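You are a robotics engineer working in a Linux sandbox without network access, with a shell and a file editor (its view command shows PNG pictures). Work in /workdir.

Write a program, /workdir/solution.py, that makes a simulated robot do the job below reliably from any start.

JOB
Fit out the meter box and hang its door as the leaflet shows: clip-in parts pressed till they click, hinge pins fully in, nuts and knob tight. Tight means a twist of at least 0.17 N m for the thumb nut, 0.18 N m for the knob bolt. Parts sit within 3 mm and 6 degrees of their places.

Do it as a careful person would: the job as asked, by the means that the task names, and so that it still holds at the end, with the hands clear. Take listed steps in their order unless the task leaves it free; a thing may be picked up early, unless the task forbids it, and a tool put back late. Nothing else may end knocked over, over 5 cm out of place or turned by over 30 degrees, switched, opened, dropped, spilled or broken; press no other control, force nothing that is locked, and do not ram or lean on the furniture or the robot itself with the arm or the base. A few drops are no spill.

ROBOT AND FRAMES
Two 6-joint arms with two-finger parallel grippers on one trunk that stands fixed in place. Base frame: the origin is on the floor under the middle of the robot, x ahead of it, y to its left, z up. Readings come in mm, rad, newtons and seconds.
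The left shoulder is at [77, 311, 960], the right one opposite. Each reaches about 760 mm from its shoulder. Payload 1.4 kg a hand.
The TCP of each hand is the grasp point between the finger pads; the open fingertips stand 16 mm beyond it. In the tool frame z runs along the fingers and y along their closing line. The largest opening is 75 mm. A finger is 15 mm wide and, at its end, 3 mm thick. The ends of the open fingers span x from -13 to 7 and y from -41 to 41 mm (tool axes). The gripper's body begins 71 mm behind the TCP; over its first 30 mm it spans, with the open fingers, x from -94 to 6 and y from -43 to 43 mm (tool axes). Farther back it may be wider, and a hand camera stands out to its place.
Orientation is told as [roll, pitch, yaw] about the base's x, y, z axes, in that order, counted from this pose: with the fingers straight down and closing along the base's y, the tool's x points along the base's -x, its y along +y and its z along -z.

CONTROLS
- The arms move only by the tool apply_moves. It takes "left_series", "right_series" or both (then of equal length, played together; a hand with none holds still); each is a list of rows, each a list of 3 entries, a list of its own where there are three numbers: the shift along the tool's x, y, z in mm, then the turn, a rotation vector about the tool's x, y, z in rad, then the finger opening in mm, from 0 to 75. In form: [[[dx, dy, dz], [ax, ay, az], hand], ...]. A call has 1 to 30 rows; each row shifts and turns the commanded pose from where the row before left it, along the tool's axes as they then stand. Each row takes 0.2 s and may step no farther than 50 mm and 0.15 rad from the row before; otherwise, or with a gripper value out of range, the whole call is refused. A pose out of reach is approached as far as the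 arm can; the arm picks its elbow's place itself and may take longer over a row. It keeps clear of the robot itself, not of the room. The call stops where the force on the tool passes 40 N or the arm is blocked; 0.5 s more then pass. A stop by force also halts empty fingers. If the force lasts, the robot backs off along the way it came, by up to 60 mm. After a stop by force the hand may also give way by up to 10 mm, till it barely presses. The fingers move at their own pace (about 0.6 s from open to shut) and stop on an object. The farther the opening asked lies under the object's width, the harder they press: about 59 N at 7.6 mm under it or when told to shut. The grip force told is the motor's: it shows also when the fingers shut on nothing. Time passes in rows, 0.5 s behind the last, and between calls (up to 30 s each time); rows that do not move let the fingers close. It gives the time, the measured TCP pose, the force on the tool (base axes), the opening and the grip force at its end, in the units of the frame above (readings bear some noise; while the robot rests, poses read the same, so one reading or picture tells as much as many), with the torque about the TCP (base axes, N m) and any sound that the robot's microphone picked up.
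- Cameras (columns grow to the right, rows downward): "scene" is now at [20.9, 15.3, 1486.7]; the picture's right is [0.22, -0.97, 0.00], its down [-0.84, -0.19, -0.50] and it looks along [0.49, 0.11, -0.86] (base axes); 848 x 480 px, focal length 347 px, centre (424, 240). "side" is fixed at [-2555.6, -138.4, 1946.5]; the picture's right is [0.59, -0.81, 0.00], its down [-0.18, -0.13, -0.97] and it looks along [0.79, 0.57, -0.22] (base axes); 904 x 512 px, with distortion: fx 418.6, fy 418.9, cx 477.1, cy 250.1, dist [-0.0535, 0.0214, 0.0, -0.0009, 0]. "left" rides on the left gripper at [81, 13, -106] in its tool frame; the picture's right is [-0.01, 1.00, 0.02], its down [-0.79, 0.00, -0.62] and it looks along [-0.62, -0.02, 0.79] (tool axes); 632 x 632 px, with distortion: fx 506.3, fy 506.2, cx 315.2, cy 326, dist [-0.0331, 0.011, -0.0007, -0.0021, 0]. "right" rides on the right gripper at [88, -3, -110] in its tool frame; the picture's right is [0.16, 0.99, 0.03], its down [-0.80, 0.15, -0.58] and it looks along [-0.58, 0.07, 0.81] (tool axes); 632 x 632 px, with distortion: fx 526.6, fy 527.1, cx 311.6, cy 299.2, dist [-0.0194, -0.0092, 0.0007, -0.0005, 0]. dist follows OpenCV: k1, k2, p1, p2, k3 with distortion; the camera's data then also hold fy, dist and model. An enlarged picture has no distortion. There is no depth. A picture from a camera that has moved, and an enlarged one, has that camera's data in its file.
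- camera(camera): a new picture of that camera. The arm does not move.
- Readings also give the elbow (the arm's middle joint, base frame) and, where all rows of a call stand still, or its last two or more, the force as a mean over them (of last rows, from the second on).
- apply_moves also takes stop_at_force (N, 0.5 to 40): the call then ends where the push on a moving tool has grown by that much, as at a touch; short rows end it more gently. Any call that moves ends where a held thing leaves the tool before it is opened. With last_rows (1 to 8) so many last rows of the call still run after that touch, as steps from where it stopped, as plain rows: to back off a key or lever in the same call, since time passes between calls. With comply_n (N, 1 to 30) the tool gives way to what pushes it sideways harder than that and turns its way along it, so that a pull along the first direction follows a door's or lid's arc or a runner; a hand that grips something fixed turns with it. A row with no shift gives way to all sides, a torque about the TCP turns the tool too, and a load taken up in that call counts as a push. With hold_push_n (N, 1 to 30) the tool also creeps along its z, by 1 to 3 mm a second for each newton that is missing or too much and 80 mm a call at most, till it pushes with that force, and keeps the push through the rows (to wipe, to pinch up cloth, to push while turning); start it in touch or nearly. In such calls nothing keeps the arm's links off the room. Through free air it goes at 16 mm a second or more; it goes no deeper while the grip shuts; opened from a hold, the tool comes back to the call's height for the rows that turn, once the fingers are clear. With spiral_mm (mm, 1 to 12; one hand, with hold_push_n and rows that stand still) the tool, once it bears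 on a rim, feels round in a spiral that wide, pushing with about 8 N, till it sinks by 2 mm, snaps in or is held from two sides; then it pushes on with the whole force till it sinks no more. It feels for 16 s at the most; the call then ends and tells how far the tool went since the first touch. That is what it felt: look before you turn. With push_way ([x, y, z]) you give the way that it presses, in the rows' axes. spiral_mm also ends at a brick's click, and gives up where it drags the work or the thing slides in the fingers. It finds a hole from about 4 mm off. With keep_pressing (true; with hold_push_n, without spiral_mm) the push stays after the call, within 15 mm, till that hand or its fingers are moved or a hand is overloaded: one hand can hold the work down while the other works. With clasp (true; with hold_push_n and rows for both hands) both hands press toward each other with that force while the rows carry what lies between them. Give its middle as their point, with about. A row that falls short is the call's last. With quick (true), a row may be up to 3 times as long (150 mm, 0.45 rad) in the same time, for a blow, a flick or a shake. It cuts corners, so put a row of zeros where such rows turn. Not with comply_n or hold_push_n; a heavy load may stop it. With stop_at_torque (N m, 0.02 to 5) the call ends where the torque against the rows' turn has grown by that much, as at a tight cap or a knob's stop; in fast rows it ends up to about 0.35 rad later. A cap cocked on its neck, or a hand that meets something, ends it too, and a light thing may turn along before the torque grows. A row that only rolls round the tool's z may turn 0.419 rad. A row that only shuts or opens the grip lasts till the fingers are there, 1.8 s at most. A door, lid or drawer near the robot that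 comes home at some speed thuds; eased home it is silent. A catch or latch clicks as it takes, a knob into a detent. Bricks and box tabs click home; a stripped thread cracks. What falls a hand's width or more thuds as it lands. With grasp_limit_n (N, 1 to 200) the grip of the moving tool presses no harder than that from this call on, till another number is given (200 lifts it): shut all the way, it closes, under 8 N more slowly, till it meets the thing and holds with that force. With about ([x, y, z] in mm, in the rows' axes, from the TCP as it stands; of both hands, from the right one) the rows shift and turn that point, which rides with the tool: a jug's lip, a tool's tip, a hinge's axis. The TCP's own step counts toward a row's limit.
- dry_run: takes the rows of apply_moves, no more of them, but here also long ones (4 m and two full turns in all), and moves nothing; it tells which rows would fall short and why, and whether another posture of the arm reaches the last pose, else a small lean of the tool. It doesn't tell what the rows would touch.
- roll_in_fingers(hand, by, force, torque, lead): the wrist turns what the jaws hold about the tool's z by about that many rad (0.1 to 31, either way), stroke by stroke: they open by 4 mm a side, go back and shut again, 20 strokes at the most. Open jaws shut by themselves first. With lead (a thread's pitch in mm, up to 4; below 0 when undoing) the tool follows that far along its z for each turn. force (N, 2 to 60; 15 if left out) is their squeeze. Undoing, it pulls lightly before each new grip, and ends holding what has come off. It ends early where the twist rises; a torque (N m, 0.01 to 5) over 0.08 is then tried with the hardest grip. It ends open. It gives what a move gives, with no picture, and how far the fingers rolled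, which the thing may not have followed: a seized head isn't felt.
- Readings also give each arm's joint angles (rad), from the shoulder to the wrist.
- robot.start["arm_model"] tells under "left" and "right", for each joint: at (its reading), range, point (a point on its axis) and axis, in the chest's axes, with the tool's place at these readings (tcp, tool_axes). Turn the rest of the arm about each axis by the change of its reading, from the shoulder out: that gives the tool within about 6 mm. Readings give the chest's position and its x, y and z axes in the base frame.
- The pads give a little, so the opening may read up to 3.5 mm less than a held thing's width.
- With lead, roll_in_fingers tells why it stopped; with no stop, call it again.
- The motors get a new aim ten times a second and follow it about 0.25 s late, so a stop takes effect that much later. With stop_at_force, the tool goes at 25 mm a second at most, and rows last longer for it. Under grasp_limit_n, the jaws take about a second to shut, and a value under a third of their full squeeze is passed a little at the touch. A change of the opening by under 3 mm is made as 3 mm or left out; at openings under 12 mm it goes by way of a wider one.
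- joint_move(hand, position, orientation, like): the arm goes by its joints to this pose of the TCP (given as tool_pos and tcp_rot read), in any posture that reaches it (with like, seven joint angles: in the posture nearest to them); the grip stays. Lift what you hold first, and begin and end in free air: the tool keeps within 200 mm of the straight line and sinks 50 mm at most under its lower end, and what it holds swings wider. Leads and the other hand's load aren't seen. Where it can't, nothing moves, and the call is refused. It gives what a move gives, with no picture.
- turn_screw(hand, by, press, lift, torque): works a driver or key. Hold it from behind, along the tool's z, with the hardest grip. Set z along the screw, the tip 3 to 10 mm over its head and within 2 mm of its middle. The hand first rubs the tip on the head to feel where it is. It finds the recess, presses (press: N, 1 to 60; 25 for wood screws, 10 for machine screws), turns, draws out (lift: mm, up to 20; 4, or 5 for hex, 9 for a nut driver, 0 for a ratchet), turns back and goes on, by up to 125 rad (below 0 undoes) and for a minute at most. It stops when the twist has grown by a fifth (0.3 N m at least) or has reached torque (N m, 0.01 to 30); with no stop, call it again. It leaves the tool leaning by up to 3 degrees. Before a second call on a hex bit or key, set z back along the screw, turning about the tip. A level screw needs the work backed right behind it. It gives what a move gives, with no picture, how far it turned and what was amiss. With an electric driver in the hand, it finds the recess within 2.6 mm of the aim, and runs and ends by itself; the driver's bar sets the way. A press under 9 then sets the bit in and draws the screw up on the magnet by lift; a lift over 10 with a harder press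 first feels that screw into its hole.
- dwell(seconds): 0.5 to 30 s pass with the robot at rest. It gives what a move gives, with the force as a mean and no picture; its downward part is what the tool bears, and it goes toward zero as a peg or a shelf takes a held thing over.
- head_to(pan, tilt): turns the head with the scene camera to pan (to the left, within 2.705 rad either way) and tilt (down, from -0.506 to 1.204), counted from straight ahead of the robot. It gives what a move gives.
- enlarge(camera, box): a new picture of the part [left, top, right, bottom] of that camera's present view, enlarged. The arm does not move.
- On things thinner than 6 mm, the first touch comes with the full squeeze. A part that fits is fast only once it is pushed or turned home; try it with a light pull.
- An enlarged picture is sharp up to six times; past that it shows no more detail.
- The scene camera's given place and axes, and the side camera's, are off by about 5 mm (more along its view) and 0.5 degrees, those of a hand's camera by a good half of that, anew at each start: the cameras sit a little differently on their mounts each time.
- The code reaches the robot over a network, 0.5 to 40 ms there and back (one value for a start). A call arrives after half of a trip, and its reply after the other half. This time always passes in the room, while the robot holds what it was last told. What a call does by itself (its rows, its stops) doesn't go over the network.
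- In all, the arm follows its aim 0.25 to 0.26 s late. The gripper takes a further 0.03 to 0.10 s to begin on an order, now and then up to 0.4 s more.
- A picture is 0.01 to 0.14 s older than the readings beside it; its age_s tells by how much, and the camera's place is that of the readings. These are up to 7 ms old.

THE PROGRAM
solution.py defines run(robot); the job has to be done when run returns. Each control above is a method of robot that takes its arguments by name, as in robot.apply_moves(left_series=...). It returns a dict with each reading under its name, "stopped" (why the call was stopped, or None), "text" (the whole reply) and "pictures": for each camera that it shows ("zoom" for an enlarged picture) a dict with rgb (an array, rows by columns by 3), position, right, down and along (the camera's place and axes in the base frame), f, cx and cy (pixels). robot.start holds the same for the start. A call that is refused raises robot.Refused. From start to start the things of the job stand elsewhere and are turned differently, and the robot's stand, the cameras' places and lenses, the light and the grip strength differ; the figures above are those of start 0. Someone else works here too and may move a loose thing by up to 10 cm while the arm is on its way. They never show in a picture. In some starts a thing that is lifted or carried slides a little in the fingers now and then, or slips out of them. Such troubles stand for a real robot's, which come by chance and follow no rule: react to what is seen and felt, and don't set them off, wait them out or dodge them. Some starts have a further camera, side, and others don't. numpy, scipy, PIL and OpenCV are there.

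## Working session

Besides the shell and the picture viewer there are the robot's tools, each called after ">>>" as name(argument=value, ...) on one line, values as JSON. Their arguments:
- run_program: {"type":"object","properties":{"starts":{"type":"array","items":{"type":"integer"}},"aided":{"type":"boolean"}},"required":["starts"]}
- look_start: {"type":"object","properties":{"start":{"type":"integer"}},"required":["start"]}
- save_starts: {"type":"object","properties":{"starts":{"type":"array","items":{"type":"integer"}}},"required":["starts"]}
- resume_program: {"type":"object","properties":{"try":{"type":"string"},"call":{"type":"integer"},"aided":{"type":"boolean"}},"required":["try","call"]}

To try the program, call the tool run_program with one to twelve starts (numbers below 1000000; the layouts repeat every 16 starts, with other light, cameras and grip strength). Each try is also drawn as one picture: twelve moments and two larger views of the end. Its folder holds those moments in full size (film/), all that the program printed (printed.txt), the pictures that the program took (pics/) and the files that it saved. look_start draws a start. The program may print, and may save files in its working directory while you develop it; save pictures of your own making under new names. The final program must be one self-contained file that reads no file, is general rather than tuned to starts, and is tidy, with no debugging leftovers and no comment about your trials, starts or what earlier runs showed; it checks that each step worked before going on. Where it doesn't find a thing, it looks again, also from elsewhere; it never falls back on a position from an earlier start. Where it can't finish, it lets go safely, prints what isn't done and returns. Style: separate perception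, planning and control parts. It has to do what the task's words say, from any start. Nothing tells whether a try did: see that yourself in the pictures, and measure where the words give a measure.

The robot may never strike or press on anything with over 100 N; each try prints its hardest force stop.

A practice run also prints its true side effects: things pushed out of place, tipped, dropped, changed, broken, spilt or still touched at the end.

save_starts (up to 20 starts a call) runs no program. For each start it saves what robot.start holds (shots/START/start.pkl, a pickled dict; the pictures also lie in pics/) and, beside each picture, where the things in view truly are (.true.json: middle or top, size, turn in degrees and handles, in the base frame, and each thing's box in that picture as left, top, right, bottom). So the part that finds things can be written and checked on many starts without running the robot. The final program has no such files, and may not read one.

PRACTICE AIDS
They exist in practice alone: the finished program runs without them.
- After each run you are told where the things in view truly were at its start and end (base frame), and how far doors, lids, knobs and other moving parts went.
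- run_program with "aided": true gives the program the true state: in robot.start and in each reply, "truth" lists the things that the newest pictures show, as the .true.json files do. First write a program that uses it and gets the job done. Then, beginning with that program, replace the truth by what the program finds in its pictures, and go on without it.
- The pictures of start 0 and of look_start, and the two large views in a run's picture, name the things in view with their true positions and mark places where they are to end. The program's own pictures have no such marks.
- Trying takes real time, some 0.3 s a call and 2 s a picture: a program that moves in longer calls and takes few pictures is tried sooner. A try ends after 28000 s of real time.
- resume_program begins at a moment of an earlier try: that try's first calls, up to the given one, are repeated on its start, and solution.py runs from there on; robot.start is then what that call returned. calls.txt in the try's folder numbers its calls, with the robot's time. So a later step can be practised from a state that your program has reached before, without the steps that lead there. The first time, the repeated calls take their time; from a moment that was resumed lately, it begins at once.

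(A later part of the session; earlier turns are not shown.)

```bash
cd /workdir && ls -la . src exp tools && wc -l src/*.py
```

```text
.:
total 160
drwxr-xr-x 11 agent agent   4096 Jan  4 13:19 .
drwxr-xr-x 22 root  root    4096 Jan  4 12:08 ..
drwxr-xr-x  3 agent agent   4096 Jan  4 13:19 bak
drwxr-xr-x  2 agent agent   4096 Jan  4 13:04 data
drwxr-xr-x  2 agent agent   4096 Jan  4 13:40 exp
-rwxr-xr-x  1 agent agent    141 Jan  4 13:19 mk.sh
drwxr-xr-x  2 agent agent   4096 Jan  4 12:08 pics
drwxr-xr-x 37 agent agent   4096 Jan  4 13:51 runs
drwxr-xr-x 22 agent agent   4096 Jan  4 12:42 shots
-rw-r--r--  1 agent agent 106341 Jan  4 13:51 solution.py
drwxr-xr-x  2 agent agent   4096 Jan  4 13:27 src
drwxr-xr-x  3 agent agent   4096 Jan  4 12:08 start0
drwxr-xr-x  2 agent agent   4096 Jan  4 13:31 tools

exp:
total 48
drwxr-xr-x  2 agent agent 4096 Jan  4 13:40 .
drwxr-xr-x 11 agent agent 4096 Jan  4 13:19 ..
-rw-r--r--  1 agent agent 2133 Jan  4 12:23 dev.py
-rw-r--r--  1 agent agent 3611 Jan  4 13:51 dev2.py
-rw-r--r--  1 agent agent  624 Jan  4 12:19 e1.py
-rw-r--r--  1 agent agent 2905 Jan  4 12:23 e2.py
-rw-r--r--  1 agent agent 2956 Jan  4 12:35 e3.py
-rw-r--r--  1 agent agent 3277 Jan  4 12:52 e4.py
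-rw-r--r--  1 agent agent 1343 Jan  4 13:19 e5.py
-rw-r--r--  1 agent agent 1499 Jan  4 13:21 e6.py
-rw-r--r--  1 agent agent 1268 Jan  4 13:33 e7.py
-rw-r--r--  1 agent agent  810 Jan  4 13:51 e8.py

src:
total 128
drwxr-xr-x  2 agent agent  4096 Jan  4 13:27 .
drwxr-xr-x 11 agent agent  4096 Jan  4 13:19 ..
-rw-r--r--  1 agent agent  6533 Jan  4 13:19 a_geometry.py
-rw-r--r--  1 agent agent 12822 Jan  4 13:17 b_solids.py
-rw-r--r--  1 agent agent 11290 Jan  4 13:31 c_models.py
-rw-r--r--  1 agent agent 14456 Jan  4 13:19 d_fitting.py
-rw-r--r--  1 agent agent 10576 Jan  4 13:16 e_recognise.py
-rw-r--r--  1 agent agent  4852 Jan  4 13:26 f_calibration.py
-rw-r--r--  1 agent agent  9673 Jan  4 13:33 f_world.py
-rw-r--r--  1 agent agent 14985 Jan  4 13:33 g_planning.py
-rw-r--r--  1 agent agent  8118 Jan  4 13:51 h_control.py
-rw-r--r--  1 agent agent  8615 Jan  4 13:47 i_handling.py

tools:
total 112
drwxr-xr-x  2 agent agent 4096 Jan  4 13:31 .
drwxr-xr-x 11 agent agent 4096 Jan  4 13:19 ..
-rw-r--r--  1 agent agent 1498 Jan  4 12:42 a_boxes.py
-rw-r--r--  1 agent agent 1525 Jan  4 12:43 a_cal.py
-rw-r--r--  1 agent agent 1589 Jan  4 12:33 a_err.py
-rw-r--r--  1 agent agent 1878 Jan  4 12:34 a_err2.py
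-rw-r--r--  1 agent agent 2988 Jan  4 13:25 a_err3.py
-rw-r--r--  1 agent agent 1392 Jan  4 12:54 a_fric.py
-rw-r--r--  1 agent agent 2578 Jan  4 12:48 a_reach.py
-rw-r--r--  1 agent agent 2301 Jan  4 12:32 c_box.py
-rw-r--r--  1 agent agent 1875 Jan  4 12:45 c_grip.py
-rw-r--r--  1 agent agent 2939 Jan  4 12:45 c_grip2.py
-rw-r--r--  1 agent agent 3411 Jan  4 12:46 c_jig.py
-rw-r--r--  1 agent agent 6467 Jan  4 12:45 c_parts.py
-rw-r--r--  1 agent agent 2631 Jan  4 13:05 c_rack.py
-rw-r--r--  1 agent agent 1981 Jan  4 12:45 c_rest.py
-rw-r--r--  1 agent agent  274 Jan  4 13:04 c_scale.py
-rw-r--r--  1 agent agent 2084 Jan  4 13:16 c_small.py
-rw-r--r--  1 agent agent 4101 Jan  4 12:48 calib.py
-rw-r--r--  1 agent agent 1500 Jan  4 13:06 d_box.py
-rw-r--r--  1 agent agent 2006 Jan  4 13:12 d_find.py
-rw-r--r--  1 agent agent 1950 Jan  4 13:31 d_plan.py
-rw-r--r--  1 agent agent 1001 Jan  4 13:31 d_plan2.py
-rw-r--r--  1 agent agent  663 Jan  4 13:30 dbg.py
-rw-r--r--  1 agent agent  882 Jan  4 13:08 p.py
-rw-r--r--  1 agent agent  938 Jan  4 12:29 sheet.py
   180 src/a_geometry.py
   262 src/b_solids.py
   211 src/c_models.py
   268 src/d_fitting.py
   181 src/e_recognise.py
    99 src/f_calibration.py
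   183 src/f_world.py
   261 src/g_planning.py
   164 src/h_control.py
   176 src/i_handling.py
  1985 total
```

```bash
cd /workdir && cat src/a_geometry.py src/b_solids.py
```

```text
import collections
import copy
import functools
import itertools
import math

import cv2
import numpy as np
from scipy import ndimage

# ======================================================================================
# Geometry.  Lengths are in mm, angles in rad; a pose is a 4 x 4 matrix.
# ======================================================================================

X, Y, Z = np.eye(3)
DEG = math.pi / 180


def norm(v):
    return float(np.linalg.norm(v))


def unit(v):
    v = np.asarray(v, float)
    return v / np.sqrt((v * v).sum(-1, keepdims=True) + 1e-24)


def cross(a, b):
    a, b = np.asarray(a, float), np.asarray(b, float)
    return a[..., [1, 2, 0]] * b[..., [2, 0, 1]] - a[..., [2, 0, 1]] * b[..., [1, 2, 0]]


def wrap(angle, period=2 * math.pi):
    return (angle + period / 2) % period - period / 2


def rot(vector):
    """Rotation matrix of a rotation vector."""
    return cv2.Rodrigues(np.asarray(vector, float))[0]


def rotvec(matrix):
    """Rotation vector of a rotation matrix."""
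    m = np.asarray(matrix, float)[:3, :3]
    v = np.array([m[2, 1] - m[1, 2], m[0, 2] - m[2, 0], m[1, 0] - m[0, 1]]) / 2
    sine, cosine = norm(v), (np.trace(m) - 1) / 2
    if cosine < -0.999:
        axis = unit((m + m.T - 2 * cosine * np.eye(3))[np.argmax(np.diag(m))])
        return axis * math.copysign(math.atan2(sine, cosine), axis @ v)
    return v if sine < 1e-9 else v * math.atan2(sine, cosine) / sine


def pose(position=(0, 0, 0), rotation=None):
    t = np.eye(4)
    t[:3, 3] = position
    if rotation is not None:
        t[:3, :3] = rotation
    return t


def inverse(t):
    return pose(-t[:3, :3].T @ t[:3, 3], t[:3, :3].T)


def apply(t, points):
    return np.asarray(points, float) @ t[:3, :3].T + t[:3, 3]


def shifted(t, offset):
    """The pose moved by an offset given in the outer frame."""
    return pose(t[:3, 3] + offset, t[:3, :3])


def turned(t, vector, about):
    """The pose turned by a rotation vector about a point, both in the outer frame."""
    r = rot(vector)
    return pose(about + r @ (t[:3, 3] - about), r @ t[:3, :3])


def blend(a, b, share):
    turn = rotvec(a[:3, :3].T @ b[:3, :3])
    return pose(a[:3, 3] + share * (b[:3, 3] - a[:3, 3]), a[:3, :3] @ rot(share * turn))


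def gap(a, b):
    """Distance and angle between two poses."""
    return norm(a[:3, 3] - b[:3, 3]), norm(rotvec(a[:3, :3].T @ b[:3, :3]))


def yaw_of(t):
    return math.atan2(t[1, 0], t[0, 0])


def swing(a, b):
    """The smallest rotation that takes direction a to direction b."""
    a, b = unit(a), unit(b)
    axis = cross(a, b)
    if norm(axis) < 1e-9 and a @ b < 0:
        return rot(math.pi * unit(cross(a, X if abs(a[0]) < 0.9 else Y)))
    return rot(unit(axis) * math.atan2(norm(axis), a @ b))


def frame(y_axis, z_axis):
    """Rotation with the given z axis and a y axis as near as can be to the given one."""
    z = unit(z_axis)
    x = unit(cross(y_axis, z))
    return np.column_stack([x, cross(z, x), z])


# ======================================================================================
# Arm kinematics.  Joints are counted alike for both arms, as the right one reads them.
# ======================================================================================

HANDS = ("left", "right")
TOOL_DOWN = np.diag([-1.0, 1.0, -1.0])
ARM_BASE = {"left": np.array([60.0, 300.0, 960.0]), "right": np.array([60.0, -300.0, 960.0])}
JOINT_SIGN = {"left": np.array([-1, 1, 1, 1, -1, -1]), "right": np.ones(6)}
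SHOULDER_OUT, UPPER_ARM, FOREARM, FOREARM_BEND, WRIST_LINK = 20.0, 264.0, 252.24, 0.2402, 74.0
TCP_FROM_WRIST = np.array([44.0, 0.0, 166.3])
JOINT_LOW = np.array([-2.58, -1.535, 0.035, -1.535, -1.535, -2.059])
JOINT_HIGH = np.array([2.58, 2.059, 3.054, 1.535, 1.535, 2.059])


def joint_frames(hand, q):
    """Shoulder, elbow, wrist pitch and wrist centre, the six joint axes and the tool's pose."""
    plane = rot(q[0] * Z)
    out, side = plane[:, 0], plane[:, 1]
    pitch = q[1] + q[2] + q[3]
    points = [ARM_BASE[hand] + SHOULDER_OUT * out]
    for length, angle in ((UPPER_ARM, q[1]), (FOREARM, q[1] + q[2] - FOREARM_BEND), (WRIST_LINK, pitch)):
        points.append(points[-1] + length * (math.sin(angle) * out + math.cos(angle) * Z))
    wrist = plane @ rot(pitch * Y)
    r = wrist @ rot(q[4] * X) @ rot(q[5] * Z)
    axes = np.array([Z, side, side, side, wrist[:, 0], r[:, 2]])
    return np.array(points), axes, pose(points[-1] + r @ TCP_FROM_WRIST, r)


def forward(hand, q):
    return joint_frames(hand, q)[2]


def jacobian(hand, q):
    """Shift of the TCP and turn of the tool, in base axes, for each joint's turn."""
    points, axes, tool = joint_frames(hand, q)
    pivots = np.vstack([ARM_BASE[hand], points, points[-1]])
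    return np.vstack([cross(axes, tool[:3, 3] - pivots).T, axes.T])


def solve_joints(hand, tools, offset=np.zeros(6)):
    """Joints for a stack of tool poses, and how far (rad) they and their readings keep from the arm's limits."""
    tools = np.asarray(tools)
    r = tools[..., :3, :3]
    wrist = tools[..., :3, 3] - r @ TCP_FROM_WRIST - ARM_BASE[hand]
    q1 = np.arctan2(wrist[..., 1], wrist[..., 0])
    c, s = np.cos(q1)[..., None], np.sin(q1)[..., None]
    out, side = c * r[..., 0, :] + s * r[..., 1, :], c * r[..., 1, :] - s * r[..., 0, :]
    pitch = wrap(np.arctan2(out[..., 2], r[..., 2, 2]) - 2.0) + 2.0
    q5 = -np.arcsin(np.clip(side[..., 2], -1, 1))
    q6 = np.arctan2(side[..., 0], side[..., 1])
    far = np.hypot(wrist[..., 0], wrist[..., 1]) - SHOULDER_OUT - WRIST_LINK * np.sin(pitch)
    high = wrist[..., 2] - WRIST_LINK * np.cos(pitch)
    cosine = (far ** 2 + high ** 2 - UPPER_ARM ** 2 - FOREARM ** 2) / (2 * UPPER_ARM * FOREARM)
    bend = np.arccos(np.clip(cosine, -1, 1))
    q2 = np.arctan2(far, high) - np.arctan2(FOREARM * np.sin(bend), UPPER_ARM + FOREARM * np.cos(bend))
    q3 = bend + FOREARM_BEND
    q = np.stack([q1, q2, q3, pitch - q2 - q3, q5, q6], -1)
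    stretch = np.where(cosine < 1, bend, -np.sqrt(2 * np.abs(cosine - 1)))
    low, high = JOINT_LOW + np.maximum(offset, 0), JOINT_HIGH + np.minimum(offset, 0)
    return q, np.minimum(np.minimum(q - low, high - q).min(-1), 0.4 * (stretch - max(offset[2], 0)))


def pose_from_reading(position, angles):
    roll, pitch, yaw = angles
    return pose(position, rot(yaw * Z) @ rot(pitch * Y) @ rot(roll * X) @ TOOL_DOWN)


def angles_of(tool):
    r = tool[:3, :3] @ TOOL_DOWN
    return [math.atan2(r[2, 1], r[2, 2]), -math.asin(np.clip(r[2, 0], -1, 1)), math.atan2(r[1, 0], r[0, 0])]


# ======================================================================================
# Solid models: things are unions of convex pieces, with flat marks drawn on them.
# ======================================================================================

class Piece:
    """A convex solid between two polygons of equal corner count, counter-clockwise from above."""

    def __init__(self, foot, top, colour, smooth=False, bevel=0.0, weight=1.0):
        self.corners = np.vstack([foot, top]).astype(float)
        self.colour, self.smooth, self.bevel, self.weight = colour, smooth, bevel, weight
        n = self.sides = len(foot)
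        self.faces = [[i, (i + 1) % n, n + (i + 1) % n, n + i] for i in range(n)]
        self.faces += [list(range(n - 1, -1, -1)), list(range(n, 2 * n))]
        areas = [cross(self.corners[f], np.roll(self.corners[f], -1, 0)).sum(0) for f in self.faces]
        centres = np.array([self.corners[f].mean(0) for f in self.faces])
        normals = unit(areas)
        normals *= np.sign(np.sum(normals * (centres - self.corners.mean(0)), 1))[:, None]
        self.planes = np.column_stack([normals, -np.sum(normals * centres, 1)])

    def edges(self):
        """Each edge as its two corners, its two faces and whether it shows only in outline."""
        n = self.sides
        for i in range(n):
            j = (i + 1) % n
            yield i, j, i, n, False
            yield n + i, n + j, i, n + 1, False
            yield j, n + j, i, j, self.smooth

    def moved(self, t):
        corners = apply(t, self.corners)
        return Piece(corners[:self.sides], corners[self.sides:], self.colour, self.smooth, self.bevel, self.weight)


class Mark:
    """A label or a hole's mouth: a flat polygon, seen from the side on which it runs counter-clockwise."""

    def __init__(self, corners, colour, weight=1.0):
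        self.corners, self.colour, self.weight = np.asarray(corners, float), colour, weight
        self.normal = unit(cross(self.corners, np.roll(self.corners, -1, 0)).sum(0))

    def moved(self, t):
        return Mark(apply(t, self.corners), self.colour, self.weight)


def span(extent):
    return (-extent / 2, extent / 2) if np.isscalar(extent) else tuple(sorted(extent))


def rectangle(x, y, z):
    (x0, x1), (y0, y1) = span(x), span(y)
    return np.array([[x0, y0, z], [x1, y0, z], [x1, y1, z], [x0, y1, z]], float)


def circle(radius, z, at=(0, 0), sides=20):
    angle = (np.arange(sides) + 0.5) * 2 * math.pi / sides
    return np.column_stack([at[0] + radius * np.cos(angle), at[1] + radius * np.sin(angle), np.full(sides, z)])


def block(x, y, z, colour, **looks):
    """A cuboid; x and y are either a range or a width about zero."""
    return Piece(rectangle(x, y, z[0]), rectangle(x, y, z[1]), colour, **looks)


def drum(radius, z, colour, at=(0, 0), sides=20, smooth=True, **looks):
    """An upright cylinder or prism; with two radii, a cone's stump."""
    lower, upper = (radius, radius) if np.isscalar(radius) else radius
    return Piece(circle(lower, z[0], at, sides), circle(upper, z[1], at, sides), colour, smooth, **looks)


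def fence(at, size, wall, z, colour, **looks):
    """Four walls round an opening of the given size."""
    (x0, x1), (y0, y1) = np.add(span(size[0]), at[0]), np.add(span(size[1]), at[1])
    return [block((x0 - wall, x1 + wall), (y0 - wall, y0), z, colour, **looks),
            block((x0 - wall, x1 + wall), (y1, y1 + wall), z, colour, **looks),
            block((x0 - wall, x0), (y0, y1), z, colour, **looks),
            block((x1, x1 + wall), (y0, y1), z, colour, **looks)]


class Shape:
    """Pieces and marks, with points sampled along those of their edges that can be seen."""

    def __init__(self, items, spacing=2.0):
        self.pieces = [item for item in items if isinstance(item, Piece)]
        self.marks = [item for item in items if isinstance(item, Mark)]
        self.planes = np.vstack([p.planes for p in self.pieces])
        self.first_plane = np.cumsum([0] + [len(p.planes) for p in self.pieces])[:-1]
        self.corners = np.vstack([item.corners for item in self.pieces + self.marks])
        self.low, self.high = self.corners.min(0), self.corners.max(0)
        self.middle = (self.low + self.high) / 2
        self.radius = float(np.linalg.norm(self.corners - self.middle, axis=1).max())
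        if spacing:
            self._sample_edges(spacing)

    def distances(self, points):
        """Signed distance (a lower bound) from each point to each piece."""
        heights = points @ self.planes[:, :3].T + self.planes[:, 3]
        return np.maximum.reduceat(heights, self.first_plane, axis=-1)

    def blocks(self, points, eye):
        """Which of the points the shape hides from the eye."""
        hidden = np.zeros(len(points), bool)
        offset = self.middle - points
        ahead = np.maximum(np.sum(offset * unit(eye - points), 1), 0)
        near = np.flatnonzero(np.sum(offset ** 2, 1) - ahead ** 2 < self.radius ** 2 + 1)
        if len(near):
            start = (self.planes[:, :3] @ points[near].T + (self.planes[:, 3:] + 0.02)).astype(np.float32)
            climb = (self.planes[:, :3] @ eye + self.planes[:, 3]).astype(np.float32)[:, None] - start
            meet = -start / np.where(np.abs(climb) < 1e-6, np.float32(1e-6), climb)
            enter, leave = meet * (climb < 0), np.where(climb < 0, np.float32(1), meet)
            for piece, first in zip(self.pieces, self.first_plane):
                own = slice(first, first + len(piece.planes))
                hidden[near] |= np.maximum(enter[own].max(0), 0) < np.minimum(leave[own].min(0), 1)
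        return hidden

    def _sample_edges(self, spacing):
        rows, first = [], 0
        for item in self.pieces + self.marks:
            n = len(item.corners)
            if isinstance(item, Mark):
                edges = [(i, (i + 1) % n, item.normal, item.normal, False, 0.0) for i in range(n)]
            else:
                edges = [(a, b, item.planes[f, :3], item.planes[g, :3], smooth, item.bevel)
                         for a, b, f, g, smooth in item.edges()]
            for a, b, normal_a, normal_b, smooth, bevel in edges:
                length = norm(item.corners[a] - item.corners[b])
                count = max(1, round(length / spacing))
                weight = item.weight * min(1.0, 2 * length / spacing)
                rows += [(first + a, first + b, (k + 0.5) / count, *normal_a, *normal_b, smooth, bevel, weight)
                         for k in range(count) if weight and bevel < length * min(k + 0.5, count - k - 0.5) / count]
            first += n
        rows = np.array(rows, float)
        ends, share = rows[:, :2].astype(int), rows[:, 2:3]
        points = self.corners[ends[:, 0]] * (1 - share) + self.corners[ends[:, 1]] * share
        keep, creases = self._real_edges(points, rows[:, 3:6], rows[:, 6:9])
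        self.ends, self.share, self.points = ends[keep], share[keep], points[keep]
        self.tangents = unit(self.corners[self.ends[:, 1]] - self.corners[self.ends[:, 0]])
        self.normal_a, self.normal_b = rows[keep, 3:6], rows[keep, 6:9]
        self.smooth, self.bevel, self.weight = rows[keep, 9] > 0, rows[keep, 10], rows[keep, 11]
        self.crease = creases[keep]

    def _real_edges(self, points, normal_a, normal_b):
        """Drops edges that are buried, or that only join flush faces of one colour; flags inside corners."""
        cosine = np.sum(normal_a * normal_b, 1, keepdims=True)
        along_a, along_b = unit(cosine * normal_a - normal_b), unit(cosine * normal_b - normal_a)
        colours = np.array([p.colour for p in self.pieces] + [""])

        def colour_at(offset):
            distances = self.distances(points + offset)
            return colours[np.where(distances.min(1) < 0, distances.argmin(1), -1)]

        own = colour_at(-0.03 * (normal_a + normal_b))
        on_a, on_b = colour_at(0.1 * along_a + 0.01 * normal_a), colour_at(0.1 * along_b + 0.01 * normal_b)
        covered = (on_a != "")[:, None]
        beyond, outward = np.where(covered, -along_b, -along_a), np.where(covered, normal_b, normal_a)
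        under, over = colour_at(0.1 * beyond - 0.01 * outward), colour_at(0.1 * beyond + 0.01 * outward)
        joint = (on_a != "") != (on_b != "")
        mark = cosine[:, 0] > 0.9999
        keep = mark | ~((on_a != "") & (on_b != "") | joint & (under == own) & (over == ""))
        return keep, joint & (over != "") & ~mark


class Body:
    """A shape at a pose and scale."""

    def __init__(self, shape, place, scale=1.0):
        self.shape, self.pose, self.scale = shape, place, scale

    def at(self, place):
        return Body(self.shape, place, self.scale)

    def world(self, points):
        return apply(self.pose, np.asarray(points, float) * self.scale)

    def place(self, local):
        """The pose in the room of a pose given in the shape's own measures."""
        return pose(self.world(local[:3, 3]), self.pose[:3, :3] @ local[:3, :3])

    def local(self, points):
        return (np.asarray(points, float) - self.pose[:3, 3]) @ self.pose[:3, :3] / self.scale

    @property
    def middle(self):
        return self.world(self.shape.middle)

    @property
    def radius(self):
        return self.shape.radius * self.scale

    @property
    def corners(self):
        return self.world(self.shape.corners)

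    def distance(self, points):
        return self.shape.distances(self.local(points)).min(-1) * self.scale

    def hides(self, points, eye):
        return self.shape.blocks(self.local(points), self.local(eye))

    def visible_edges(self, eye, limit=math.inf):
        """Indices, positions and weights of the edge samples that show from the eye."""
        s = self.shape
        eye = self.local(eye)
        rays = unit(eye - s.points)
        face_a, face_b = np.sum(rays * s.normal_a, 1), np.sum(rays * s.normal_b, 1)
        outline = ((face_a > 0) != (face_b > 0)) & ~s.crease
        index = np.flatnonzero(np.where(s.smooth, outline, np.maximum(face_a, face_b) > 0.03))
        index = index[thin_out(len(index), limit)]
        index = index[~s.blocks(s.points[index], eye)]
        both = s.normal_a[index] + s.normal_b[index]
        across = unit(cross(rays[index], s.tangents[index]))
        across *= np.sign(np.sum(across * both, 1))[:, None]
        bulge = np.where(outline[index, None], across, unit(both)) - both
        points = s.points[index] + (s.bevel * ~s.crease)[index, None] * bulge
        soft = (s.bevel[index] > 0) & ~outline[index]
        return index, self.world(points), s.weight[index] * np.where(soft | s.crease[index], 0.4, 1.0)



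def paint(canvas, points, value):
    """Fills the convex outline of some points, given in pixels."""
    outline = cv2.convexHull(np.rint(np.clip(points, -1e4, 1e4) * 8).astype(np.int32))
    cv2.fillConvexPoly(canvas, outline, value, cv2.LINE_4, 3)


def layers(bodies, marks=False):
    """The bodies' pieces with their corners in the room, the lowest first."""
    items = [(item, body.world(item.corners)) for body in bodies
             for item in body.shape.pieces + (body.shape.marks if marks else [])]
    return sorted(items, key=lambda pair: round(pair[1][:, 2].max() + 0.5 * isinstance(pair[0], Mark), 2))


class Relief:
    """The height of whatever is uppermost, on a millimetre grid over the bench."""

    CORNER, SIZE = np.array([100, -800]), (900, 1700)

    def __init__(self, bench, bodies):
        self.bench = bench
        heights = np.zeros(self.SIZE, np.int16)
        for _, corners in layers(bodies):
            paint(heights, (corners[:, :2] - self.CORNER)[:, ::-1], round(10 * (corners[:, 2].max() - bench)))
        self._grown = {0: heights}

    def grown(self, margin):
        """The heights with everything widened (or narrowed) by a whole number of millimetres."""
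        if margin not in self._grown:
            nearest = max(m for m in self._grown if 0 <= m <= max(margin, 0))
            change, steps = cv2.dilate if margin > 0 else cv2.erode, abs(margin - nearest)
            square = round(0.41 * abs(margin)) - round(0.41 * nearest)
            cross = cv2.getStructuringElement(cv2.MORPH_CROSS, (3, 3))
            self._grown[margin] = change(change(self._grown[nearest], None, iterations=square), cross,
                                         iterations=steps - square)
        return self._grown[margin]

    def cells(self, points):
        row = np.clip(points[..., 0] + (0.5 - self.CORNER[0]), 0, self.SIZE[0] - 1).astype(np.int32)
        column = np.clip(points[..., 1] + (0.5 - self.CORNER[1]), 0, self.SIZE[1] - 1).astype(np.int32)
        return row * self.SIZE[1] + column

    def height(self, points, margin=0):
        return self.bench + self.grown(margin).ravel()[self.cells(np.asarray(points))] / 10
```

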